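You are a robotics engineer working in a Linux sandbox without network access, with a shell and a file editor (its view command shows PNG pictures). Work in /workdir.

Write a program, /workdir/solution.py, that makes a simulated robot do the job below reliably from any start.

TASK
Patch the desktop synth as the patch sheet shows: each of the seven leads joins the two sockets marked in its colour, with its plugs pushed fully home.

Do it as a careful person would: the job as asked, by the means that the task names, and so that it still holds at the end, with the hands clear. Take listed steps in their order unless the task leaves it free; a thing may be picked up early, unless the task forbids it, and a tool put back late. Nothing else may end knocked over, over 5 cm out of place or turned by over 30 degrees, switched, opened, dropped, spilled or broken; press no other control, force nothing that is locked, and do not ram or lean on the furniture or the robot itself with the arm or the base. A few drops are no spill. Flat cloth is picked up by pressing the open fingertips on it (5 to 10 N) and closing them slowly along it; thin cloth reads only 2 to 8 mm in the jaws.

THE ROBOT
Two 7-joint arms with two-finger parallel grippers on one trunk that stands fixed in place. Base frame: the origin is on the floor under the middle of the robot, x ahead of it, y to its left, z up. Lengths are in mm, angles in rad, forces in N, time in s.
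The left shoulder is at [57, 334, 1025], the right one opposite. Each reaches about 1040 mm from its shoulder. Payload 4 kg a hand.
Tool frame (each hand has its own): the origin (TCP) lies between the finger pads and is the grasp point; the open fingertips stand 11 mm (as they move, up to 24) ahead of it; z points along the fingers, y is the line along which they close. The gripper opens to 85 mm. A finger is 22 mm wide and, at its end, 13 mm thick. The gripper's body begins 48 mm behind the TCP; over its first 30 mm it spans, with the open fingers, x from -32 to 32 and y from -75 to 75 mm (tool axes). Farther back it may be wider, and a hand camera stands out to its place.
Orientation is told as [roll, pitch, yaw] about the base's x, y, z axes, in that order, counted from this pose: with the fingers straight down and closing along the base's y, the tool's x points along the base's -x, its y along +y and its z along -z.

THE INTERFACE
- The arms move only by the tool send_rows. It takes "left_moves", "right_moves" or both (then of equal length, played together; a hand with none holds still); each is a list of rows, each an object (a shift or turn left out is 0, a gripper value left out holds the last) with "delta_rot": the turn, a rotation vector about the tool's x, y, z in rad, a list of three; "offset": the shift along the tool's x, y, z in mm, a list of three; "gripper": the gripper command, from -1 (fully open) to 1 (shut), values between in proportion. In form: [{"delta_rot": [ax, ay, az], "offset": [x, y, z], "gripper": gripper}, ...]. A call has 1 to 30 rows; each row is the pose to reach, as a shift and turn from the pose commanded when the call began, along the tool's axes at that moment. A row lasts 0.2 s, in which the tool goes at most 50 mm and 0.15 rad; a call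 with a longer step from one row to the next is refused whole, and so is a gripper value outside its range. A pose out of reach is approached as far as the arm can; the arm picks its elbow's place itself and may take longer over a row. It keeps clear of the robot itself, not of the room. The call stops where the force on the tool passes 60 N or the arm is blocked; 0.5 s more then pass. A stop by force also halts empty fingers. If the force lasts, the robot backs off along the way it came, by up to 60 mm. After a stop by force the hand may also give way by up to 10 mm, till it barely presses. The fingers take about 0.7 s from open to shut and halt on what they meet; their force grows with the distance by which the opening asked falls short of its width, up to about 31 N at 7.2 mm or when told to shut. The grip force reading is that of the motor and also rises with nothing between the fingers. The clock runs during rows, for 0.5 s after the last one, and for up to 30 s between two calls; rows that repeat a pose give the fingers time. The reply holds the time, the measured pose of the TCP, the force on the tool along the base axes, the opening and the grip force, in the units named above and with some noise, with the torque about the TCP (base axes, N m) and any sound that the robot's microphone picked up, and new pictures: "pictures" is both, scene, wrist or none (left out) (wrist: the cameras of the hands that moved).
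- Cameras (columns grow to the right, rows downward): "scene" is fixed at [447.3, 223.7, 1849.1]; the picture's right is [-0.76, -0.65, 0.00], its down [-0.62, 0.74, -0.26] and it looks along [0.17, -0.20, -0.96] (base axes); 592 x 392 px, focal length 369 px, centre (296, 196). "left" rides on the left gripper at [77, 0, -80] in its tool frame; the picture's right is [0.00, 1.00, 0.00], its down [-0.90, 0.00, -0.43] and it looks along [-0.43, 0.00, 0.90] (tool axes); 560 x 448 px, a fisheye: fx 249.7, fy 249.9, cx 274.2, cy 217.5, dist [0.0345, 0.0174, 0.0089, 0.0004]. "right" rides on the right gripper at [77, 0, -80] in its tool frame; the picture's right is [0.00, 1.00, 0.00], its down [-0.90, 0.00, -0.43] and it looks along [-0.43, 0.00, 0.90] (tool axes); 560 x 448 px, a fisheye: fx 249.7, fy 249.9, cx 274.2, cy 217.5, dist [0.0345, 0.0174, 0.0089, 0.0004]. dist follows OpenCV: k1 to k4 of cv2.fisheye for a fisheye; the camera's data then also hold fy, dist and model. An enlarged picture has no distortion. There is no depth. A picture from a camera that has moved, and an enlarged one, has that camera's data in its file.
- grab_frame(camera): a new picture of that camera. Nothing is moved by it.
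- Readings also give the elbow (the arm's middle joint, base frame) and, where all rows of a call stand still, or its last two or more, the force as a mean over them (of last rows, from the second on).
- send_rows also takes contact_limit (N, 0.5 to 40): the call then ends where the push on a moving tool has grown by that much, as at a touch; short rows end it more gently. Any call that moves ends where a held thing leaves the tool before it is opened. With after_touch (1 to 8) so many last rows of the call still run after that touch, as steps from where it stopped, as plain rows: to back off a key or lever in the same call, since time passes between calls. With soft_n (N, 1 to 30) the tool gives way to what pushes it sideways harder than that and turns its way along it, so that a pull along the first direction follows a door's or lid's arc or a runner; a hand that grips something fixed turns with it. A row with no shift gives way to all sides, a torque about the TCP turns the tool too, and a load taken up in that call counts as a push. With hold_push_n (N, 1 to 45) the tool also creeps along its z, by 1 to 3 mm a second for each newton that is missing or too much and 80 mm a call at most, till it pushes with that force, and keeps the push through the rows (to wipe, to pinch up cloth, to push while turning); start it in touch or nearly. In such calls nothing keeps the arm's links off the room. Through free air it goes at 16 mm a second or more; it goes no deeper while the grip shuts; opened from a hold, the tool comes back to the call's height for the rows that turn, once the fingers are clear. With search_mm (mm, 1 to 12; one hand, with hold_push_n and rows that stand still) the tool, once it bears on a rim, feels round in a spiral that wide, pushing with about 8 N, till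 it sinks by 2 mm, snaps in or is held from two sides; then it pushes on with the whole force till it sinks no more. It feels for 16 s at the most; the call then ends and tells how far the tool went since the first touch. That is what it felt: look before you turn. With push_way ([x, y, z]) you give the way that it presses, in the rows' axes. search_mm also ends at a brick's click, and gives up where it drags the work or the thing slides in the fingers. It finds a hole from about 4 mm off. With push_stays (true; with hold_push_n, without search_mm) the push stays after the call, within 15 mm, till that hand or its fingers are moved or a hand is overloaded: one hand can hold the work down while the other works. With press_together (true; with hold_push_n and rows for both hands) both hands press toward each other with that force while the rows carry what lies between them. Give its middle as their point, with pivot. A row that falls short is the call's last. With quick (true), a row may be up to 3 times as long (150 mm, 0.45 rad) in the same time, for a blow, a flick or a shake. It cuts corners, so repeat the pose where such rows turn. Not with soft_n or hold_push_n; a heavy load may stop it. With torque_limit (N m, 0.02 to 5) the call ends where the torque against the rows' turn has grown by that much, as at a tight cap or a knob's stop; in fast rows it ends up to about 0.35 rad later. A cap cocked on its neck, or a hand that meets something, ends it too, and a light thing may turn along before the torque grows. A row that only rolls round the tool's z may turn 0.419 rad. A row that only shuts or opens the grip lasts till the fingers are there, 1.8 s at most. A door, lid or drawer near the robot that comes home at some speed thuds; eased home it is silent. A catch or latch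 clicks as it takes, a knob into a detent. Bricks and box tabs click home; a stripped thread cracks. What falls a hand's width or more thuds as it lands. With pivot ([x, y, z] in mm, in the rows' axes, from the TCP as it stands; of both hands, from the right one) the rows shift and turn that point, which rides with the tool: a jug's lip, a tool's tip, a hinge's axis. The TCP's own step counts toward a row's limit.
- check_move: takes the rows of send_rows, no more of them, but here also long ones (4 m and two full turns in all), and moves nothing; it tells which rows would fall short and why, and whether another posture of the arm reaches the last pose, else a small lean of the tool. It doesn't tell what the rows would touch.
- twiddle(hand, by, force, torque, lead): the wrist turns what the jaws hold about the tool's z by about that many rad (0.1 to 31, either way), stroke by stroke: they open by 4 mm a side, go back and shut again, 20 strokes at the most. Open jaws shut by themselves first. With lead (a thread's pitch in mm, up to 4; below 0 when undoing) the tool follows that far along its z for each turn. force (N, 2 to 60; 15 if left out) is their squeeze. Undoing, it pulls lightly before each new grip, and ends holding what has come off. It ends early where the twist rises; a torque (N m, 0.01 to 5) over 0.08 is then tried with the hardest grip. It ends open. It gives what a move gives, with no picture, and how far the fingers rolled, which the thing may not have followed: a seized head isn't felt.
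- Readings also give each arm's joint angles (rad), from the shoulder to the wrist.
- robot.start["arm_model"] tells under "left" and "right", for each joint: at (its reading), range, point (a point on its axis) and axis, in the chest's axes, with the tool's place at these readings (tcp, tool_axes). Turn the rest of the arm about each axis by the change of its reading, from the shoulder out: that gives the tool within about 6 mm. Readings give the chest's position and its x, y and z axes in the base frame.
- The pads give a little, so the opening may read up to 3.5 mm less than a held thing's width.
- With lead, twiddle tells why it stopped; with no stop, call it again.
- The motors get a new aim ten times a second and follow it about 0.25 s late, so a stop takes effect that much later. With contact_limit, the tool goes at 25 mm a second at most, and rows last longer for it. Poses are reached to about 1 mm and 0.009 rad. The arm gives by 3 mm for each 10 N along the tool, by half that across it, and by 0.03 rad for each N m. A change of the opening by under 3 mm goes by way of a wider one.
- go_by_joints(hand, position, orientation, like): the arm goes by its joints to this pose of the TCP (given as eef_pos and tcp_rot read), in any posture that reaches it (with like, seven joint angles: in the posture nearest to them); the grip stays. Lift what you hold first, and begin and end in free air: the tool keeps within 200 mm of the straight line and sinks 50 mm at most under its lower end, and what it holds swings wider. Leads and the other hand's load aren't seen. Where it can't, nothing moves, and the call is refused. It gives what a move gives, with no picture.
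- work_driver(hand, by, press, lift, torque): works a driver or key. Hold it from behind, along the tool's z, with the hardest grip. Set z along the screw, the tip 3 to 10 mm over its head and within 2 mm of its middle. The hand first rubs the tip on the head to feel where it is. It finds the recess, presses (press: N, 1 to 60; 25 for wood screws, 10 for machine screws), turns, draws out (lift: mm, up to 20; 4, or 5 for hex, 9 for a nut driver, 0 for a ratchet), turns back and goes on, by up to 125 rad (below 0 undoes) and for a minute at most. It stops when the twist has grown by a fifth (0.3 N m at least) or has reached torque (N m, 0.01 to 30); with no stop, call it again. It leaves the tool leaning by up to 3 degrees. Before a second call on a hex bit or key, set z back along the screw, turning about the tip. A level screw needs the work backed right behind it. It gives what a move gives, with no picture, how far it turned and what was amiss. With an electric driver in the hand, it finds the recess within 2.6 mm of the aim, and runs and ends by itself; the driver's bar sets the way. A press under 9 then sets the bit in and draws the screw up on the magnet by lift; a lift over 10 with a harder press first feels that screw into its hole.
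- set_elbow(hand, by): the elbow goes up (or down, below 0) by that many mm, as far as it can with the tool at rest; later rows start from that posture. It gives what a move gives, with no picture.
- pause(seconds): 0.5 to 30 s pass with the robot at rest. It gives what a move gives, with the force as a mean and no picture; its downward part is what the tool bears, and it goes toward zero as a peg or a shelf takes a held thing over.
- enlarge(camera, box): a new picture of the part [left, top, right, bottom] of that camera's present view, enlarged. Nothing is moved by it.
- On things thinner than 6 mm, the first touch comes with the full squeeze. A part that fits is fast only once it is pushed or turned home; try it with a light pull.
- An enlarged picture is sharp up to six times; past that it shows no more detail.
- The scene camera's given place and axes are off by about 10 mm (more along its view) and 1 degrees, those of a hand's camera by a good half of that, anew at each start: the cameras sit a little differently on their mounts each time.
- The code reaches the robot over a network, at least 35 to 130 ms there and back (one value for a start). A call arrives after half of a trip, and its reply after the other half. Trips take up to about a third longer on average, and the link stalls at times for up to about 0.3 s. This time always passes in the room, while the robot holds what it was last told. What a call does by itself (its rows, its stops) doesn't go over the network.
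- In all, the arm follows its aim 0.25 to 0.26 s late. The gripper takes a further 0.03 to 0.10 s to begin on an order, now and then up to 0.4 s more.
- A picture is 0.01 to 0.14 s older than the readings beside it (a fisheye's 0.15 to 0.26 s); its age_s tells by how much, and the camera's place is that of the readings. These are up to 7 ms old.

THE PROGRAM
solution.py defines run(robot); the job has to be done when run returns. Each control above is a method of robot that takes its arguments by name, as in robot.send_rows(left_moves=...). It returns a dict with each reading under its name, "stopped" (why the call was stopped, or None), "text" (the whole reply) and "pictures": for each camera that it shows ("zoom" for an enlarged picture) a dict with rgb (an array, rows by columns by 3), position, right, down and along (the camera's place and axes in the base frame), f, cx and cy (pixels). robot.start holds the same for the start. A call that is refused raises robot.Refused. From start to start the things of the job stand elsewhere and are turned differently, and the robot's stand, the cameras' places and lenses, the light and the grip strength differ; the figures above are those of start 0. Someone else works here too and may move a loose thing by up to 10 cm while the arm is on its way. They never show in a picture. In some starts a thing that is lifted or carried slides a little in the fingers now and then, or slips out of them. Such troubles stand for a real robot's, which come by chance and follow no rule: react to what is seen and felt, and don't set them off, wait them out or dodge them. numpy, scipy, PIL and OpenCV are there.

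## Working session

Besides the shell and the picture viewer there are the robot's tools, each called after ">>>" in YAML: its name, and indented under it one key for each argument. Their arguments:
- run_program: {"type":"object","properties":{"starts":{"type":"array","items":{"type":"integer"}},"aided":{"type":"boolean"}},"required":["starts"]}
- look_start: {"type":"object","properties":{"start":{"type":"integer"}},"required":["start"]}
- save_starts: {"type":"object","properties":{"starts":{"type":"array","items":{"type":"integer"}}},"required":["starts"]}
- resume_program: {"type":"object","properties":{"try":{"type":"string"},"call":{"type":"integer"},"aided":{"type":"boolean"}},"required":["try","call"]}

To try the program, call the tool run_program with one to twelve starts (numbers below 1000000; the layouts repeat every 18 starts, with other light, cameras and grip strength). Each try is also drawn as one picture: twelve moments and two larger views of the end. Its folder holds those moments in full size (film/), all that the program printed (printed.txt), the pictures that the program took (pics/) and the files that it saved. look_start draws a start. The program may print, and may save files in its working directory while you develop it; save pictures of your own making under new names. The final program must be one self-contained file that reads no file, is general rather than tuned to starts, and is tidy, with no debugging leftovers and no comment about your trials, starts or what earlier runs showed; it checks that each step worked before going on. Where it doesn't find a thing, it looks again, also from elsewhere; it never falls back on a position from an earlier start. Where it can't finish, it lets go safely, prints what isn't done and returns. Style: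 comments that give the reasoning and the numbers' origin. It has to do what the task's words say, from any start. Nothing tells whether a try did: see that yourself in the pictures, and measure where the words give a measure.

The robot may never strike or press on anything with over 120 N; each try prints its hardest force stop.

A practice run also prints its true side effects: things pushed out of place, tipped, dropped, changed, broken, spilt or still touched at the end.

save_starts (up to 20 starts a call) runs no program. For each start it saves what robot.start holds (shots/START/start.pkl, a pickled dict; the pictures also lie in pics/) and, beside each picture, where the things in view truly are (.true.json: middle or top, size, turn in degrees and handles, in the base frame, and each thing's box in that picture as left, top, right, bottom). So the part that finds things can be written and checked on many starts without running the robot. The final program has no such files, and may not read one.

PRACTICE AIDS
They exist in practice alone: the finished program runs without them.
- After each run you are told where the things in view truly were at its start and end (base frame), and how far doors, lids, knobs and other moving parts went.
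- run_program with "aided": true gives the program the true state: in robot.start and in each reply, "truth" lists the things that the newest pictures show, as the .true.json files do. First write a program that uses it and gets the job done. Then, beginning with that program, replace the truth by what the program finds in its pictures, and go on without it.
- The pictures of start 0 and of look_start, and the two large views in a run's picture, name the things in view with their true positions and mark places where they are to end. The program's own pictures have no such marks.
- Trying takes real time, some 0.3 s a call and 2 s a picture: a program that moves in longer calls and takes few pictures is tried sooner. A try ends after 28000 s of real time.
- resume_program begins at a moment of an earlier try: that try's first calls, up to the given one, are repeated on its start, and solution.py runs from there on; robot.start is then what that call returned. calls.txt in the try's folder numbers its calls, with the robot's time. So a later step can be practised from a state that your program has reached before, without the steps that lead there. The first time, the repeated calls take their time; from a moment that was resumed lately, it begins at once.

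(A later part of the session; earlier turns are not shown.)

```bash
cd /workdir; cat dev/p8_job.py dev/p9_run.py
```

```text
# --------------------------------------------------------------------------- plugging in

ENTRY_DEPTH = 13.0                         # the pin slides in that far before the contact spring holds it up
HOME = 2.5                                 # mm over the socket up to which a picture counts a plug as home
PLAY = 24.0                                # an opening that frees a barrel but fits between its neighbours
# Places (ahead, aside) at which the pin is tried. The funnel takes a pin that is 3 mm off. What is least
# sure is the pin's distance from the camera, and the closing pads tend to nudge the plug ahead.
TOUCHES = ((-1, 0), (-4, 0), (2.5, 0), (-7, 0), (5.5, 0), (-1, 3), (-1, -3), (-10, 0), (8.5, 0))
# Pushes as (mm by which the grasp is raised, N that end them). The contact spring gives at 13 N;
# more is needed where the hand has to bend cables aside. A weak grip slides from 20 N on.
PUSHES = ((0, 25), (7, 28), (8, 34))
YIELD = np.array([0.5, 0.5, 0.85])         # mm that the arm gives for each newton, sideways and upward
# Balls (x, y, z, radius; tool frame) on the closed hand that come nearest to the panel:
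# knuckles, finger joints, outer links and camera.
UNDERSIDE = np.array([[12, 14, -25, 8], [12, -14, -25, 8], [6, 33, -26, 10], [6, -33, -26, 10],
                      [6, 44, -45, 10], [6, -44, -45, 10], [77, 0, -88, 24]], float)
TAIL_HEIGHT = 8 - RELIEF                   # a plugged plug, with its cable bent over its tail


class Patcher(Handler):
    """Plugs the leads in, one plug after the other, and puts right what went wrong on the way."""

    def __init__(self, robot):
        super().__init__(robot)
        self.proud = set()                 # sockets whose plug is in, but not known to be home
        self.snapped = set()               # sockets whose plug has been heard to snap in

    # ---- planning

    def sockets_of(self, colour):
        """Each hand serves the socket on its side, unless the other one is left with the last plug."""
        sockets = sorted(self.patch[colour], key=lambda k: -self.sockets()[k][1])
        if any(k in self.seated and list(self.held) == [h] for h, k in zip(HANDS, sockets)):
            sockets.reverse()
        return dict(zip(HANDS, sockets))

    def in_the_way(self, k, others, lean, heading):
        """By how many mm the plugs in the other sockets would hold a hand up at socket k."""
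        sockets = self.sockets()
        balls = sockets[k] - PAD_ON * UP + (UNDERSIDE[:, :3] - PAD_AT) @ tool_axes(lean, heading).T
        tails, radii = sockets[list(others)] + TAIL_HEIGHT * UP, UNDERSIDE[:, 3]
        apart = np.maximum(np.linalg.norm((balls - tails[:, None])[..., :2], axis=-1) - radii, 0)
        return np.sum(np.maximum(tails[:, 2:] - balls[:, 2] + radii, 0) * np.exp(-(apart / 8) ** 2))

    def stance(self, h, k, leans):
        """(cost, lean, heading) of the best way for a hand to hold a plug in a socket."""
        socket, options = self.sockets()[k], []
        for lean, inward in itertools.product(leans, (5, 10, 15, 22, 30, 40)):
            heading = self.heading(h, socket, inward)
            R = tool_axes(lean, heading)
            p = socket - PAD_ON * UP - R @ PAD_AT
            cost = max(self.posture(h, p + shift, R, other=(), stay=0)[0] for shift in (
                12 * R[:, 2], [8, -SIDE[h] * 5, CARRY_HEIGHT], -100 * R[:, 2]))      # in, above and drawn back
            cost += 0.03 * self.in_the_way(k, set(self.seated) - {k}, lean, heading)
            options.append((cost + 0.04 * lean + ((-SIDE[h] * heading - 40) / 28) ** 2, lean, heading))
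        return min(options)

    def plan_socket(self, h, k):
        """(lean, heading) for a socket. Steep fingers clear the plugs in front best, but with less than
        38 degrees the gripper's body touches a dangling plug's cable; far sockets need more lean."""
        cost, lean, heading = self.stance(h, k, [self.pitch(h)] if self.well_held(h) else (38, 41, 44, 47, 50))
        if cost < UNFIT:
            return lean, heading
        if not self.well_held(h):
            raise Trouble(f"the {h} hand cannot reach the socket at {self.sockets()[k].round()}")
        self.held[h].score = 0.0           # not with the plug held at this angle
        return self.plan_socket(h, k)

    def lead_order(self):
        """The sheet leaves the order free. Leads are taken before other loops droop over them,
        and as few plugs as may be stand in the hands' way."""
        places, costs = self.sockets(), {}
        plans = {k: self.plan_socket(h, k) for colour in COLOURS for h, k in self.sockets_of(colour).items()}
        for early, late in itertools.permutations(COLOURS, 2):
            lying = [plug.at for plug in self.lying.get(late, [])]
            gap = min([np.linalg.norm(at - places[j]) for at in lying for j in self.patch[early]], default=np.inf)
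            costs[early, late] = (5.0 * any(abs(self.room.to_synth(at)[1]) < SYNTH_BOX[2] for at in lying)
                                  + 3 * np.clip((220 - gap) / 80, 0, 1)
                                  + sum(0.1 * self.in_the_way(k, self.patch[early], *plans[k]) for k in self.patch[late]))
        return min(itertools.permutations(COLOURS),
                   key=lambda order: sum(costs[pair] for pair in itertools.combinations(order, 2)))

    # ---- looking

    def measure_in_hand(self, h, colour, view):
        """The plug may have slid between the pads. Along its axis that shows clearly; toward the camera
        only a large slide does, and its pitch is left as it was seen from two sides."""
        p, R = view.tool_pose()
        old = self.held[h]
        frame = np.array([old.way, np.cross([0, 1, 0], old.way), [0, 1, 0]])
        slides = np.array(list(itertools.product(np.arange(-14, 14.1), np.arange(-9, 9.1, 1.5), [0])))
        scores = pattern_scores(view, colour, (old.point(MIDDLE) + slides @ frame) @ R.T + p,
                                np.tile(R @ old.way, (len(slides), 1)))
        slid = old.moved(np.eye(3), slides[np.argmax(scores - np.sum((slides / [40, 20, 1]) ** 2, 1))] @ frame)
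        fits = []
        for start, spread in ((old, 0.15), (slid, 1.5)):
            def prior(at, way):
                return np.r_[frame @ ((at - p) @ R - start.at * [1, 0, 1]) / [3, spread, 1], (way @ R - old.way) / 0.005]
            fit = fit_plug(view, start.moved(R, p), prior, lambda points: behind_fingers(view.at, (p, R), points))
            fits.append(fit.moved(R.T, -R.T @ p))
        log('  in hand', h, P3(old.at), round(self.pitch(h)), '->', [(P3(frame @ (k.at - old.at)), round(float(k.score), 2)) for k in fits], truth(self, colour))
        fit = fits[int(fits[1].score > fits[0].score + 0.2 and np.linalg.norm(fits[1].at - old.at) > 3)]
        if fit.score > 0.5:
            self.held[h] = Plug(fit.at, old.way, old.score)

    def socket_offset(self, view, socket):
        """Where this picture has the nearby rings, against the survey; None if neither they nor
        the plugs around them are where they should be."""
        sockets = self.sockets()
        near = [k for k in range(16) if np.linalg.norm(sockets[k] - socket) < 95]
        free = [k for k in near if k not in self.seated]
        offsets = [view.on_level(uv, socket[2]) - sockets[free[i]] for i, uv in ring_pixels(view, sockets[free]).items()]
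        plugs = [pattern_scores(view, self.seated[k], sockets[[k]] - MIDDLE * UP, -UP[None])[0]
                 for k in near if k in self.seated]
        log('  rings', [P3(o[:2]) for o in offsets], P3(plugs + [0], 2))
        if offsets:
            return np.median(offsets, axis=0)
        return np.zeros(3) if max(plugs, default=0) > 0.7 else None

    def standing_height(self, view, colour, socket, expected=0.0):
        """How far a plug's shoulder stands over this socket; None if no plug is seen upright there."""
        tries = np.array(list(itertools.product((-1, 0, 1), (-1, 0, 1), np.arange(-4, 28, 0.5))))
        scores = pattern_scores(view, colour, socket + tries - MIDDLE * UP, np.tile(-UP, (len(tries), 1)))
        fits = [fit_plug(view, Plug(socket + start, -UP),
                         lambda at, way: np.r_[(at - socket)[:2] / 0.4, way[:2] / 0.005],
                         lambda points: points[..., 2] < socket[2] + 1)
                for start in (expected * UP, tries[scores > scores.max() - 0.02].mean(0))]
        log('  standing', colour, round(float(scores.max()), 2), P3(tries[scores > scores.max() - 0.02].mean(0)), [(P3(f.at - socket), round(float(f.score), 2)) for f in fits], truth(self, colour))
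        fit = fits[int(fits[1].score > fits[0].score + 0.08)]
        return fit.at[2] - socket[2] if fit.score > 0.5 and scores.max() > 0.25 else None

    # ---- one plug

    def depth(self, h, socket):
        return socket[2] - self.plug_in_hand(h).point(TIP)[2]

    def sink(self, h, distance, step, limit):
        """Straight down in short rows, till the force stops it."""
        down = self.poses[h][1].T @ -UP
        rows = [{"offset": (k * down).tolist()} for k in np.linspace(0, distance, int(abs(distance) / step) + 2)[1:]]
        return self.note(self.robot.send_rows(**{h + "_moves": rows}, contact_limit=limit))

    def enter(self, h, aim, heading):
        """Find the hole by light touches."""
        p, R = self.holding(h, aim + (TIP + 5) * UP, heading)
        if self.shift(h, p, R, contact_limit=8)["stopped"]:
            p[2] = self.poses[h][0][2] + 5
        for ahead, aside in TOUCHES:
            spot = p + turn(np.radians(heading) * UP) @ [ahead, aside, 0]
            if not self.has_barrel(h) or self.depth(h, aim) < -20:
                break
            if np.linalg.norm((self.poses[h][0] - spot)[:2]) > 0.8:
                self.place(h, spot, R)
            self.sink(h, ENTRY_DEPTH - self.depth(h, aim), 2.5, 7)
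            log('  entered', ahead, aside, P3(self.plug_in_hand(h).at - aim), P3(self.force(h)))
            if self.depth(h, aim) > 7 and self.has_barrel(h):
                return True
            self.shift(h, spot, speed=40)
        return False

    def push_step(self, h, down, wiggled=False):
        """A side load of a few newtons jams the pin, and the arm drifts as it is loaded,
        so each step gives way to the side force. Returns how far the hand got."""
        step, height = np.clip(YIELD * self.force(h), -2, 2) * [1, 1, 0] - down * UP, self.poses[h][0][2]
        wiggles = [2.5 * level(k * np.pi / 3) for k in range(6 * wiggled)]
        self.nudge(h, [step + wiggle for wiggle in wiggles] + [step, step])
        log('   step', P3(self.poses[h][0]), P3(self.force(h)), truth(self, self.colour) if hasattr(self, 'colour') else '')
        return height - self.poses[h][0][2]

    def push(self, h, socket, limit):
        """Push till the plug snaps in; returns how far over the socket it was felt to end.
        Cables that lean on the hand falsify the side force; so a plug that sticks is wiggled too."""
        snaps = self.heard["snap"]
        for _ in range(18):
            self.push_step(h, 4, self.force(h)[2] > 16)
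            if (self.heard["snap"] > snaps or self.state["stopped"]
                    or self.force(h)[2] > limit or self.depth(h, socket) > TIP + 6):
                break
        for _ in range(3 * (self.heard["snap"] > snaps)):      # the snap comes up to 2 mm before the end
            if self.push_step(h, 2.5) < 0.5 or self.force(h)[2] > limit + 7:
                break
        return max(TIP - self.depth(h, socket), 0)

    def unload(self, h, most=60):
        self.nudge(h, [YIELD * np.clip(self.force(h), -most, most) * share for share in (0.5, 1, 1)])

    def note_socket(self, k, colour=None, home=False):
        """What stands in a socket now."""
        self.proud.discard(k)
        if colour is None:
            self.seated.pop(k, None)
            self.snapped.discard(k)
        else:
            self.seated[k] = colour
            (self.snapped if home else self.proud).add(k)

    def grasp_standing(self, h, k, shoulder, R, higher=0):
        plug = Plug(shoulder, -UP)
        self.place(h, plug.point(PAD_ON - higher) - R @ PAD_AT, R, contact_limit=12)
        try:
            self.close_on(h, plug)
        except Trouble:
            if self.opening(h) < 1.0:
                self.note_socket(k)
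            self.grip(h, PLAY)
            raise

    def press_home(self, h, colour, k, socket, lean, heading):
        """Push the plug home and let go. If it is held askew, or the fingers come to rest on its neighbours,
        they take it anew, higher up, as it stands in the socket. A plug snaps only once."""
        snaps, height = self.heard["snap"], 0
        for attempt, (higher, limit) in enumerate(PUSHES):
            if attempt:
                self.grasp_standing(h, k, socket + height * UP, tool_axes(lean, heading), higher)
            felt = self.push(h, socket, limit)
            log('  pushed', h, colour, round(felt, 1), P3(self.force(h)), 'snap', self.heard["snap"] > snaps, 'pitch', round(self.pitch(h)), 'heading', round(heading))
            if felt > TIP - ENTRY_DEPTH + 2 and k not in self.seated:      # the pin is not in after all
                return self.unload(h)
            self.unload(h, 6)              # no more: a cable under the hand would lift it, and the plug with it
            self.let_go(h, PLAY)
            if self.force(h)[2] > 3:
                self.unload(h)
            self.note_socket(k, colour, self.heard["snap"] > snaps or k in self.snapped and felt < HOME)
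            if k not in self.proud:
                return
            seen = self.standing_height(self.look(h, Plug(socket, -UP).box(14)), colour, socket, felt)
            height = np.clip(felt if seen is None else seen, felt - 2, max(felt, TIP - ENTRY_DEPTH - 2))

    def lift_out(self, h, colour, k, heading):
        """Straight up: the spring lets go at 15 N, and the synth's weight holds it down."""
        socket, pops = self.sockets()[k], self.heard["pop"]
        if self.depth(h, socket) > -3:
            self.sink(h, -self.depth(h, socket) - 30, 3.0, 40)
        self.heard["pop"] = pops           # only pops that were not meant are counted
        if self.depth(h, socket) > -3:
            self.note_socket(k, colour)
            self.let_go(h, PLAY)
            raise Trouble(f"the {colour} plug does not come out of its socket")
        self.note_socket(k)
        self.thread({h: self.holding(h, socket + CARRY_HEIGHT * UP, heading)})

    def insert(self, h, colour, k, lean, heading):
        socket = self.sockets()[k]
        view = self.look(h, np.vstack([self.plug_in_hand(h).box(12), corners(socket, 40, 70, 0)]))
        offset = self.socket_offset(view, socket)
        if (offset is None or np.linalg.norm(offset) > 3.5) and self.follow_synth(h):
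            raise Trouble("the synth has moved")
        aim = socket if offset is None else socket + offset
        self.measure_in_hand(h, colour, view)
        if not self.well_held(h):
            raise Trouble(f"the {colour} plug has slid in the {h} jaws")
        if self.enter(h, aim, heading):
            self.press_home(h, colour, k, aim, lean, heading)
        if k not in self.seated:
            self.held[h].score = 0.0
            self.lift_out(h, colour, k, heading)
            self.follow_synth(h)
            raise Trouble(f"the {colour} plug did not go into its socket")
        self.leave(h)

    def stance_anew(self, k, hands, attempt):
        """(hand, lean, heading) to take a plug that stands in a socket; another one at each attempt."""
        options = sorted((*self.stance(h, k, leans), h) for h in hands for leans in ((28, 32), (38, 44, 50)))
        options = [(h, lean, heading) for cost, lean, heading, h in options if cost < UNFIT]
        if not options:
            raise Trouble(f"no free hand reaches the socket at {self.sockets()[k].round()}")
        return options[attempt % len(options)]

    def reach_standing(self, h, colour, k, lean, heading, higher=0):
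        """Grasp a plug that stands in a socket."""
        socket, R = self.sockets()[k], tool_axes(lean, heading)
        p = socket + (higher - PAD_ON) * UP - R @ PAD_AT
        if OTHER[h] not in self.held:
            self.rest(OTHER[h])
        if self.among_cables(h):
            self.leave(h)
        self.grip(h, PLAY + 4)
        self.jump(h, p - 150 * R[:, 2] + 20 * UP, R)
        self.thread({h: (p - 45 * R[:, 2], R)})
        height = self.standing_height(self.look(h, Plug(socket, -UP).box(16)), colour, socket) or 0.0
        self.grasp_standing(h, k, socket + np.clip(height, 0, TIP - ENTRY_DEPTH) * UP, R, higher)

    def press_again(self, colour, k, attempt):
        """If that does not bring the plug home, something is under it: it is drawn, to be set in anew."""
        h, lean, heading = self.stance_anew(k, HANDS, attempt)
        self.reach_standing(h, colour, k, lean, heading, PUSHES[1][0])
        self.press_home(h, colour, k, self.sockets()[k], lean, heading)
        if k in self.proud:
            self.reach_standing(h, colour, k, lean, heading)
            self.lift_out(h, colour, k, heading)

    # ---- one lead

    def beside(self, h, socket, heading):
        """Where a hand waits with its plug while the other one works at `socket`: the hands need
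        115 mm between them, and the cable reaches that far."""
        return self.holding(h, socket + [-15, SIDE[h] * 118, CARRY_HEIGHT], heading)

    def plug_in(self, colour, hands, sockets, plans):
        """Plug the next plug in; with two to go, the hand that waits is the one nearer the robot's middle."""
        spots = {h: self.sockets()[k] for h, k in sockets.items()}
        h = hands[0] if len(hands) == 1 else HANDS[int(spots["left"][1] + spots["right"][1] > 0)]
        goals = {h: self.holding(h, spots[h] + CARRY_HEIGHT * UP, plans[h][1])}
        if len(hands) == 1:
            self.rest(OTHER[h])
        else:
            goals[OTHER[h]] = self.beside(OTHER[h], spots[h], plans[OTHER[h]][1])
            if not all(map(self.over_synth, HANDS)):
                self.carry(0.8 * np.mean([p[1] for p, _ in goals.values()]))
        self.swivel_for(h, goals[h], self.holding(h, spots[h], plans[h][1]))
        self.thread(goals)
        self.insert(h, colour, sockets[h], *plans[h])

    def unplug(self, colour, k, plans, attempt):
        """The lead's other plug was lost or is badly held; this one is drawn to get at it again."""
        for other in self.held:
            self.thread({other: self.beside(other, self.sockets()[k], plans[other][1])})
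        h, lean, heading = self.stance_anew(k, [h for h in HANDS if h not in self.held], attempt)
        self.reach_standing(h, colour, k, lean, heading)
        self.lift_out(h, colour, k, heading)

    def next_step(self, colour, attempt):
        """Take whatever step the lead's present state calls for."""
        for h in HANDS:
            if h not in self.held and self.among_cables(h):
                self.leave(h)
        if not self.held:
            self.check_synth()
        sockets = self.sockets_of(colour)
        to_go = [h for h in HANDS if sockets[h] not in self.seated]
        plans = {h: self.plan_socket(h, sockets[h]) for h in to_go}
        unready = [h for h in to_go if not self.well_held(h)]
        if not to_go:
            self.press_again(colour, min(self.proud & set(sockets.values())), attempt)
        elif not unready:
            self.plug_in(colour, to_go, sockets, plans)
        elif len(to_go) == 1:
            self.unplug(colour, sockets[OTHER[to_go[0]]], plans, attempt)
        elif not self.held:
            self.pick(colour)
        elif len(self.held) == 1:
            self.take_dangling(colour, {h: plans[h][0] for h in HANDS}, attempt)
        else:
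            self.release_to_dangle(max(unready, key=lambda h: abs(self.pitch(h))))

    def is_patched(self, colour):
        return sum(there == colour and k not in self.proud for k, there in self.seated.items()) == 2

    def patch_lead(self, colour):
        """Go on till both plugs are home, or leave the lead for a later round."""
        log('LEAD', colour, self.sockets_of(colour), 't', self.state['time'])
        self.tried, troubles = [], 0
        self.colour = colour  # log
        for _ in range(40):
            self.check_holds(colour)
            if self.is_patched(colour) or troubles > 8:
                break
            try:
                self.next_step(colour, troubles)
            except (Trouble, self.robot.Refused) as trouble:
                troubles += 1
                print(f"{colour} lead: {trouble}")
                log('TROUBLE', colour, str(trouble)[:110], 't', self.state['time'])
                self.wait(0.8)             # jaws that have lost their plug take that long to shut
        self.put_down(colour)

    # ---- the whole patch

    def inspect(self):
        """Look at the plugs from up to four sides, and note those that stand proud or are gone.
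        Unless a plug has been heard to pop, it takes two pictures to outweigh its snap."""
        doubts, proud, gone = set(self.seated), [], []
        self.check_synth()
        for h, aside, inward in (("left", 70, (0, 15)), ("right", -70, (0, 15)),
                                 ("left", -50, (35, 25)), ("right", 50, (35, 25))):
            if not doubts:
                break
            self.rest(OTHER[h])
            self.open_wide(h)
            if self.view_from(h, self.room.synth[:3] + [0, aside, 20], 290, (20, 28), inward):
                view = self.look(h, corners(self.room.synth[:3] + 25 * UP, 40, 165, 25))
                for k in sorted(doubts):
                    height = self.standing_height(view, self.seated[k], self.sockets()[k])
                    if height is not None:
                        (doubts.discard if height < HOME else proud.append)(k)
                    elif ring_pixels(view, self.sockets()[[k]]):
                        gone.append(k)
        log('INSPECT doubts', doubts, 'proud', proud, 'gone', gone, self.heard)
        needed = 1 if self.heard["pop"] else 2
        for k in doubts:
            if proud.count(k) >= needed:
                self.proud.add(k)
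            elif gone.count(k) >= needed:
                self.note_socket(k)

    def open_leads(self):
        return [colour for colour in COLOURS if not self.is_patched(colour)]

    def patch_all(self):
        order = self.lead_order()
        log('ORDER', order)
        for _ in range(3):
            for colour in order:
                if not self.is_patched(colour):
                    self.patch_lead(colour)
            self.inspect()
            if not self.open_leads():
                break


def run(robot):
    patcher = Patcher(robot)
    try:
        patcher.survey()
        patcher.patch_all()
    except (Trouble, robot.Refused) as trouble:
        print(f"Stopped: {trouble}")
    for h in HANDS:
        try:
            patcher.rest(h)
        except (Trouble, robot.Refused) as trouble:
            print(f"The {h} hand did not get to its rest: {trouble}")
    if patcher.open_leads():
        print("Not done: these leads are not patched:", ", ".join(patcher.open_leads()))
    else:
        print("All seven leads are patched.")
```

```bash
cd /workdir; cat dev/p5_move.py dev/p6_survey.py
```

```text
# --------------------------------------------------------------------------- moving

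UNFIT = 100.0                              # the cost of a posture that touches something
# Ways round a cable, as (share of the straight way, shift from there); the first is no detour.
DETOURS = ((0, [0, 0, 0]), (0, [0, 0, 25]), (0.4, [0, 25, 15]), (0.4, [0, -25, 15]))


def grip_command(opening):
    return float(np.clip(1 - 2 * opening / 85.0, -1, 1))


class Body:
    """The robot's two arms and cameras, addressed by poses in the base frame."""

    def __init__(self, robot):
        self.robot = robot
        self.state = dict(robot.start)
        chest = np.array(robot.start["chest position"])
        self.arms = {h: Arm(robot.start["arm_model"][h], chest) for h in HANDS}
        self.mounts = {h: Mount() for h in HANDS}
        self.lenses = {h: robot.start["pictures"][h] for h in HANDS}
        self.poses = {}
        self.room = Room()
        self.heard = {"snap": 0, "pop": 0}     # a plug snaps as it comes home and pops as it is drawn
        self.note(robot.start)

    def note(self, reply):
        self.state.update(reply)
        for sound in self.heard:
            self.heard[sound] += (reply.get("heard") or "").count(sound)
        for h in HANDS:
            if h + "_eef_pos" in reply:
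                R = Rotation.from_euler("xyz", reply[h + "_tcp_rot"]).as_matrix() @ TOOL_ZERO
                self.poses[h] = np.array(reply[h + "_eef_pos"], float), R
        return reply

    def joints(self, h):
        return np.array(self.state[h + "_joint angles"])

    def opening(self, h):
        return self.state[h + "_width"]

    def force(self, h):
        return np.array(self.state[h + "_wrist_force"])

    def wait(self, seconds):
        self.note(self.robot.pause(seconds=seconds))

    # ---- pictures

    def frame(self, h):
        return View(self.robot.grab_frame(camera=h)["pictures"][h], self.mounts[h])

    def look(self, h, points):
        """An enlarged picture from this hand that covers the points."""
        p, R = self.poses[h]
        axes = R @ CAMERA_AXES
        lens = dict(self.lenses[h], position=p + R @ CAMERA_AT,
                    right=axes[:, 0], down=axes[:, 1], along=axes[:, 2])
        uv, size = View(lens, self.mounts[h]).project(points), np.array(lens["rgb"].shape[1::-1])
        low = np.clip(uv.min(0) - 3, 0, size - 40)
        high = np.clip(uv.max(0) + 3, low + 40, size)
        reply = self.robot.enlarge(camera=h, box=[int(k) for k in (*low, *high)])
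        view = View(reply["pictures"]["zoom"], self.mounts[h])
        self.poses[h] = view.tool_pose()   # later and finer than the reading after the move
        return view

    # ---- postures

    def clearance(self, h, q, other=None, hand_gap=0):
        """For rows of joint angles: the least gap to the room and to the other arm."""
        balls = self.arms[h].balls(q)
        other = self.joints(OTHER[h]) if other is None else other
        gaps = self.room.distance(balls) - RADII
        gaps[:, :len(HAND_BALLS)] -= hand_gap
        gaps = gaps.min(1)
        if len(other):
            others = self.arms[OTHER[h]].balls(other)[0]
            apart = np.linalg.norm(balls[:, :, None] - others, axis=-1) - RADII[:, None] - RADII
            gaps = np.minimum(gaps, apart.min((1, 2)) - 15)
        return gaps

    def burden(self, h, q, other=None, hand_gap=0):
        """How bad rows of joint angles are: strained, near the room or the other arm, or in them."""
        gap = self.clearance(h, q, other, hand_gap)
        links = self.arms[h].balls(q)[:, len(HAND_BALLS) + 1:]
        arm_gap = (self.room.distance(links) - ARM_RADII[1:]).min(1)
        return (self.arms[h].strain(q) + np.maximum(0, 1 - gap / 30) ** 2
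                + 2 * np.maximum(0, 1 - arm_gap / 80) ** 2 + UNFIT * (gap < 0))

    def posture(self, h, p, R, near=None, other=None, stay=0.03, any_roll=False):
        """(cost, joint angles) of the best posture for a pose; the cost is UNFIT or more if none is clear.
        `other`: the other arm's joints to keep clear of; () leaves that arm out."""
        q = self.arms[h].postures(np.asarray(p, float), R)
        # With the camera toward the robot the wrist is rolled half a turn, one way or the other. Each
        # hand keeps to the way that lets it turn inward, so that it never unwinds with a lead in it.
        q = q[(q[:, 4] + q[:, 6] < 1) | any_roll]
        if not len(q):
            return 2 * UNFIT, None
        near = self.joints(h) if near is None else near
        cost = self.burden(h, q, other) + stay * np.sum((q - near) ** 2, 1)
        return cost.min(), q[cost.argmin()]

    def heading(self, h, p, inward):
        """A heading (degrees) that many degrees inward of the line from the shoulder to p."""
        reach = np.asarray(p) - self.arms[h].shoulder
        return np.degrees(np.arctan2(reach[1], reach[0])) - SIDE[h] * inward

    def path_gap(self, h, a, b):
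        """Clearance on the way between two postures, not counting what the ends lack already."""
        q = a + np.linspace(0, 1, 25)[:, None] * (b - a)
        gap = self.clearance(h, q)
        tcp = self.arms[h].forward(q)[2]
        line = tcp[0] + np.linspace(0, 1, 25)[:, None] * (tcp[-1] - tcp[0])
        stray = np.linalg.norm(tcp - line, axis=1).max() - 150
        sag = min(tcp[0, 2], tcp[-1, 2]) - 30 - tcp[:, 2].min()
        return min(gap.min() - min(gap[0] - 3, gap[-1] - 3, 15), -stray, -sag)

    def by_joints(self, h, p, R, q, splits=2):
        """A wide swing that is refused in one go is made in parts."""
        angles = Rotation.from_matrix(R @ TOOL_ZERO).as_euler("xyz")
        try:
            reply = self.robot.go_by_joints(hand=h, position=p.tolist(), orientation=angles.tolist(),
                                            like=q.tolist())
        except self.robot.Refused as refusal:
            if not splits:
                raise Trouble(f"the {h} hand cannot go to {p.round()}: {refusal}")
            halfway = (self.joints(h) + q) / 2
            _, _, (middle,), (axes,) = self.arms[h].forward(halfway)
            self.by_joints(h, middle, axes, halfway, splits - 1)
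            return self.by_joints(h, p, R, q, splits - 1)
        if self.note(reply)["stopped"]:
            raise Trouble(reply["stopped"])

    def jump(self, h, p, R, q=None):
        """Go through free air by the joints, by way of a higher pose if the direct way is not clear."""
        p, now = np.asarray(p, float), self.joints(h)
        if q is None:
            cost, q = self.posture(h, p, R)
            if cost >= UNFIT:
                raise Trouble(f"the {h} hand has no clear posture at {p.round()}")
        if self.path_gap(h, now, q) < 0:
            ways = []
            _, _, _, (halfway,) = self.arms[h].forward((now + q) / 2)
            middle = (self.poses[h][0] + p) / 2
            for shift in itertools.product((0, -80, -160), (0, -80, 80), (0, 60, 140)):
                for axes in (halfway, R, self.poses[h][1]):
                    cost, via = self.posture(h, middle + shift, axes, (now + q) / 2, stay=0.3, any_roll=True)
                    if cost < UNFIT and min(self.path_gap(h, now, via), self.path_gap(h, via, q)) >= 0:
                        ways.append((abs(via - now).max() + abs(q - via).max() + cost, len(ways),
                                     (middle + shift, axes, via)))
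            if not ways:
                raise Trouble(f"the {h} hand finds no clear way to {p.round()}")
            self.by_joints(h, *min(ways)[2])
        self.by_joints(h, p, R, q)

    def swivel_for(self, h, *poses):
        """Before straight moves to these poses, set the elbow so that it cannot drift into trouble on the way."""
        arm, now = self.arms[h], self.joints(h)
        here = arm.postures(*self.poses[h])
        here = np.vstack([now, here[abs(here - now).max(1) < 1.6]])
        paths = here[None]
        for p, R in poses:
            paths = np.concatenate([paths, arm.track(paths[-1], np.asarray(p, float), R)])
        costs = self.burden(h, paths.reshape(-1, 7), ()).reshape(paths.shape[:2])
        costs = costs[1:].max(0) + costs[-1] + self.burden(h, here) + 0.15 * np.sum((here - now) ** 2, 1)
        log('   swivel', h, round(costs[0], 1), round(costs.min(), 1)) if costs[0] > 2 else 0
        for k in np.argsort(costs)[:4]:
            if costs[k] > costs[0] - 1.0:
                break
            between = arm.forward(np.linspace(now, here[k], 9))[2]
            if np.linalg.norm(between - np.linspace(between[0], between[-1], 9), axis=1).max() < 18:
                self.by_joints(h, *self.poses[h], here[k])
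                return costs[k]
        return costs[0]

    # ---- straight moves

    def glide(self, goals, speed=120.0, opening=None, **options):
        """Move hands in straight lines to {hand: (p, R)}, easing in and out so that a hanging
        plug swings little. `speed` is the mean speed in mm/s. Returns the last reply."""
        starts, spans, seconds = {}, {}, 0.2
        for h, (p, R) in goals.items():
            starts[h] = p0, R0 = self.poses[h]
            spans[h] = np.asarray(p, float) - p0, rotvec(R @ R0.T)
            seconds = max(seconds, np.linalg.norm(spans[h][0]) / min(speed, 150),
                          np.linalg.norm(spans[h][1]) / 0.45)
        count = int(np.ceil(seconds / 0.2))
        shares = (1 - np.cos(np.pi * np.arange(1, count + 1) / count)) / 2
        for chunk in np.array_split(shares, int(np.ceil(count / 30))):
            moves = {}
            for h, (shift, spin) in spans.items():
                (p0, R0), (p, R) = starts[h], self.poses[h]
                moves[h + "_moves"] = [{"offset": ((p0 + k * shift - p) @ R).tolist(),
                                        "delta_rot": rotvec(R.T @ turn(k * spin) @ R0).tolist()}
                                       for k in chunk]
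                if opening is not None:
                    for row in moves[h + "_moves"]:
                        row["gripper"] = grip_command(opening)
            reply = self.note(self.robot.send_rows(**moves, **options))
            if reply["stopped"]:
                break
        return reply

    def travel(self, goals, **options):
        """A longer straight move through free air, which has to arrive."""
        for h in goals:
            self.swivel_for(h, goals[h])
        stopped = self.glide(goals, **options)["stopped"]
        if stopped:
            raise Trouble(stopped)
        for h, (p, R) in goals.items():
            if np.linalg.norm(self.poses[h][0] - p) > 20:
                raise Trouble(f"the {h} hand fell short of {np.round(p)}")

    def shift(self, h, p, R=None, **options):
        return self.glide({h: (p, self.poses[h][1] if R is None else R)}, **options)

    def nudge(self, h, shifts):
        """Rows as shifts from the commanded pose, so that the arm's load is kept."""
        rows = [{"offset": (shift @ self.poses[h][1]).tolist()} for shift in shifts]
        return self.note(self.robot.send_rows(**{h + "_moves": rows}))

    def place(self, h, p, R=None, **options):
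        """A short move with a correction: the first one may end 2 mm off."""
        for _ in range(2):
            stopped = self.shift(h, p, R, speed=60, **options)["stopped"]
            if stopped:
                raise Trouble(stopped)
            if np.linalg.norm((self.poses[h][0] - p)[:2]) < 1.0:
                break

    def thread(self, goals):
        """A slow move among cables. A pull of 15 N would draw a plug or drag the synth, so at a third of
        that the hands go back the way they came and try a detour; last, more slowly and more firmly."""
        starts = {h: self.poses[h] for h in goals}
        for h in goals:
            self.swivel_for(h, goals[h])
        for (limit, speed), (share, bulge) in itertools.product(((5, 120), (9, 15)), DETOURS):
            vias = {h: (p0 + share * (goals[h][0] - p0) + bulge, R0) for h, (p0, R0) in starts.items()}
            for leg in ([vias] if any(bulge) else []) + [goals]:
                stopped = self.glide(leg, speed, contact_limit=limit)["stopped"]
                if stopped:
                    break
            else:
                return
            log('SNAG', stopped[:60])
            if "left the tool" in stopped:
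                break
            self.glide(starts, speed=40)
        raise Trouble(stopped)

    def grip(self, h, opening):
        self.note(self.robot.send_rows(**{h + "_moves": [{"gripper": grip_command(opening)}]}))
        return self.opening(h)

    def open_wide(self, h):
        if self.opening(h) < 80:
            self.grip(h, 85)


# --------------------------------------------------------------------------- the survey

LEVEL_WAYS = [level(angle) for angle in np.radians(np.arange(0, 360, 10))]
ROUGH_SCALES = np.arange(0.92, 1.09, 0.02)     # an uncalibrated camera misjudges the height


class Survey(Body):
    """Finds the synth, the wall, the sheet and the leads, and calibrates the hand cameras on the sockets."""

    def __init__(self, robot):
        super().__init__(robot)
        self.sightings = []                # pictures of the bare sockets, for the calibration
        self.misfit = 0.0                  # mm by which they disagree after it
        self.patch = {}                    # colour: its two sockets
        self.lying = {}                    # colour: its plugs as last seen on the desk
        self.seated = {}                   # socket: colour of the plug that is home in it

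    def among_cables(self, h):
        """The loop of a plugged lead reaches some 110 mm from the tails of its plugs."""
        return any(np.linalg.norm(self.sockets()[k] - RELIEF * UP - self.poses[h][0]) < 120 for k in self.seated)

    def leave(self, h):
        """Draw the fingers back nearly along their own line: whatever cable lies on them slides off."""
        p, R = self.poses[h]
        self.shift(h, p - 35 * R[:, 2] + 8 * UP, contact_limit=7)
        self.thread({h: (p - 135 * R[:, 2] + 20 * UP, R)})

    def rest(self, h):
        """Out of the other hand's way, high over the desk's edge."""
        if self.among_cables(h):
            self.leave(h)
        y = 0.0 if self.room.synth is None else self.room.synth[1]
        p = np.array([480, max(y / 2 + SIDE[h] * 270, self.room.walls[0] + 190), 1060])
        if np.linalg.norm(self.poses[h][0] - p) > 60:
            self.jump(h, p, tool_axes(20, self.heading(h, p, 30)))

    def sockets(self):
        return socket_grid(self.room.synth)

    def view_from(self, h, target, distance, leans, inward, above=0.15, rolls=(0,)):
        """Bring the camera to the easiest of several places from which it sees `target`."""
        options = []
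        for rank, (lean, turned, roll) in enumerate(itertools.product(leans, inward, rolls)):
            R = tool_axes(lean, self.heading(h, target, turned), roll * SIDE[h])
            p = camera_pose(target, distance, R, above)
            cost, q = self.posture(h, p, R)
            options.append((cost + 0.05 * rank, rank, p, R, q))
        for cost, _, p, R, q in sorted(options)[:3]:
            if cost < UNFIT:
                try:
                    self.jump(h, p, R, q)
                    return True
                except Trouble:
                    continue
        return False

    def find_synth(self):
        """Look along the desk until the grid of sockets is in view."""
        z = self.room.desk + PANEL_HEIGHT
        for h, y, distance in (("right", -60, 400), ("left", 60, 400), ("right", -250, 360), ("left", 300, 360)):
            self.rest(OTHER[h])
            if self.view_from(h, [705, y, z], distance, (15, 25), (15, 25), above=0.3):
                view = self.look(h, corners([705, y, z], 70, 290, 0))
                score, pose, grid = find_sockets(view, z, (560, 900, y - 400, y + 400), ROUGH_SCALES, {})
                rings = ring_pixels(view, grid)
                if score > 0.45 and len(rings) >= 13:
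                    self.room.synth, self.sightings = pose, [(view, rings)]
                    return h
        raise Trouble("the synth was not found")

    def sight_sockets(self, h):
        """Add one picture of the sockets to the calibration."""
        synth = self.room.synth
        view = self.look(h, corners(synth[:3], 45, 175, 0))
        # The uncalibrated camera is off by less than half a pitch; search only that near.
        x, y = synth[:2]
        grid = find_sockets(view, synth[2], (x - 60, x + 60, y - 190, y + 190), ROUGH_SCALES, {})[2]
        grid -= np.round((grid.mean(0)[1] - y) / PITCH) * (grid[0] - grid[1])
        rings = ring_pixels(view, grid)
        if len(rings) < 10:
            return False
        self.sightings.append((view, rings))
        self.room.synth, self.misfit = adjust(self.sightings, synth, list(self.mounts.values()))
        return True

    def calibrate(self, h):
        """Views that differ in lean, heading and roll separate the mount's error from the synth's place."""
        self.rest(OTHER[h])
        seen = 0
        for distance, leans, inward, rolls in (
                (290, (10, 20, 28), (18, 28), (0,)),
                (270, (25, 35), (0, 20), (70, 50)),
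                (250, (35, 25), (55, 45), (0,)),
                (230, (38, 30), (20, 30), (0,))):
            if self.view_from(h, self.room.synth[:3], distance, leans, inward, above=0.3, rolls=rolls):
                seen += self.sight_sockets(h)
                if seen == 1:
                    desk = level_grid(540, 900, -400, 600, self.room.desk, 5.0)
                    self.mounts[h].cast = colour_cast(self.frame(h), desk)
        if seen < 2 or self.misfit > 1.2:
            return False
        self.room.desk = self.room.synth[2] - PANEL_HEIGHT
        return True

    def follow_synth(self, h):
        """The synth stands loose on the desk. Look from where the hand is, and tell whether it has moved."""
        x, y, z, _ = self.room.synth
        view = self.look(h, corners([x, y, z + 15], 110, 230, 15))
        score, rough, grid = find_sockets(view, z, (x - 140, x + 140, y - 260, y + 260), [1.0],
                                          self.seated, self.room.synth)
        free = [k for k in range(16) if k not in self.seated]
        seen = {free[i]: view.on_level(uv, z) for i, uv in ring_pixels(view, grid[free]).items()}

        def misses(change):                # the search is good to 2 mm and 0.01 rad, a ring to 0.5 mm
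            grid = socket_grid(rough + change)
            return np.concatenate([change / [2, 2, 0.01, 0.01]] + [(at - grid[k]) / 0.5 for k, at in seen.items()])

        pose = rough + least_squares(misses, np.zeros(4), loss="soft_l1").x
        moved = np.linalg.norm(socket_grid(pose) - self.sockets(), axis=1).max()
        log('  synth check', h, round(float(score), 2), len(seen), P3(pose - self.room.synth), round(moved, 1))
        if score < 0.2 or moved < (3.5 if len(seen) > 3 else 6):
            return False
        log('SYNTH MOVED')
        self.room.synth = pose
        return True

    def check_synth(self):
        """With empty hands: look at the whole synth, as in the calibration, past wide open fingers."""
        for h in sorted(HANDS, key=lambda h: -SIDE[h] * self.room.synth[1]):
            self.rest(OTHER[h])
            if self.among_cables(h):
                self.leave(h)
            self.open_wide(h)
            if self.view_from(h, self.room.synth[:3], 310, (15, 22, 28), (10, 20), above=0.15):
                return self.follow_synth(h)
        return False

    def find_patch(self):
        """Read the sheet; a finger may hide part of it, so other places are tried too."""
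        x, y, z = self.room.synth[:3]
        for h, lean, shift, distance in (("right", 38, 0, 470), ("left", 38, 0, 470), ("right", 50, -70, 450),
                                         ("left", 50, 70, 450), ("right", 30, 70, 500), ("left", 30, -70, 500)):
            middle = np.array([x + 230, y + shift, z + 100])
            self.rest(OTHER[h])
            if self.view_from(h, middle, distance, (lean, lean + 8), (0, 15), above=0.25):
                patch = read_sheet(self.look(h, corners(middle, 30, 270, 120)))
                if patch:
                    return patch
        raise Trouble("the patch sheet could not be read")

    def find_wall(self, view):
        """The desk ends at a wall on the right: where its wood ends."""
        ys = np.arange(self.room.synth[1] - 200, -900, -4.0)
        points = np.stack(np.broadcast_arrays(np.arange(560, 760, 10.0)[:, None], ys, self.room.desk), -1)
        plain = view.sample(colour_map(view, "grey"), points) + ~view.sees(points)
        ends = np.nonzero(ndimage.minimum_filter1d(plain.mean(0), 9, origin=-4) > 0.6)[0]
        self.room.walls[0] = min(self.room.walls[0], ys[ends[0]] + 5 if len(ends) else ys[-1])
        log('  wall', ys[ends[0]] if len(ends) else None)

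    def on_desk(self, places):
        x, y, _ = places.T
        return ((x > self.room.front) & (y > self.room.walls[0] - 10)
                & (self.room.box_distance(places, SYNTH_BOX) > 0) & (self.room.box_distance(places, SHEET_BOX) > -40))

    def plugs_on_desk(self, view, colour):
        origin = view.on_level(view.centre, self.room.desk + BARREL_RADIUS)
        found = find_plugs(view, colour, origin, UP, LEVEL_WAYS, self.on_desk)
        found = [plug for plug in found if plug.score > 0.68][:2]
        if colour == "white":
            found = [white_way_round(view, plug) for plug in found]
        return [plug for plug in found if view.sees(plug.point([TIP + 8, RELIEF - 25])).all()]

    def scan(self, h, x, y, colours):
        """Look down on a part of the desk and note the plugs that lie there."""
        middle = np.array([x, y, self.room.desk])
        self.rest(OTHER[h])
        if not self.view_from(h, middle, 400, (5, 15), (20, 30, 45), above=0.2):
            return
        if h == "right":
            self.find_wall(self.frame(h))
        view = self.look(h, corners(middle, 170, 190, 0))
        for colour in colours:
            plugs = self.plugs_on_desk(view, colour)
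            log('  scan', colour, [(P3(p.at), P3(p.way[:2]), round(float(p.score), 2)) for p in plugs]) if plugs else 0
            if sum(plug.score for plug in plugs) > sum(plug.score for plug in self.lying.get(colour, [])):
                self.lying[colour] = plugs

    def survey(self):
        for _ in range(3):                 # the views disagree if the synth was moved between them
            first = self.find_synth()
            if self.calibrate(first) and self.calibrate(OTHER[first]):
                break
            self.mounts = {h: Mount() for h in HANDS}
        else:
            raise Trouble("the cameras could not be calibrated on the sockets")
        self.patch = self.find_patch()
        y = self.room.synth[1]
        self.scan("right", 640, max(y - 130, -240), COLOURS)      # from here the wall is seen too
        self.scan("right", 670, max(y - 350, self.room.walls[0] + 190), COLOURS)
        self.scan("left", 640, y + 130, COLOURS)
        self.scan("left", 670, y + 380, COLOURS)
```

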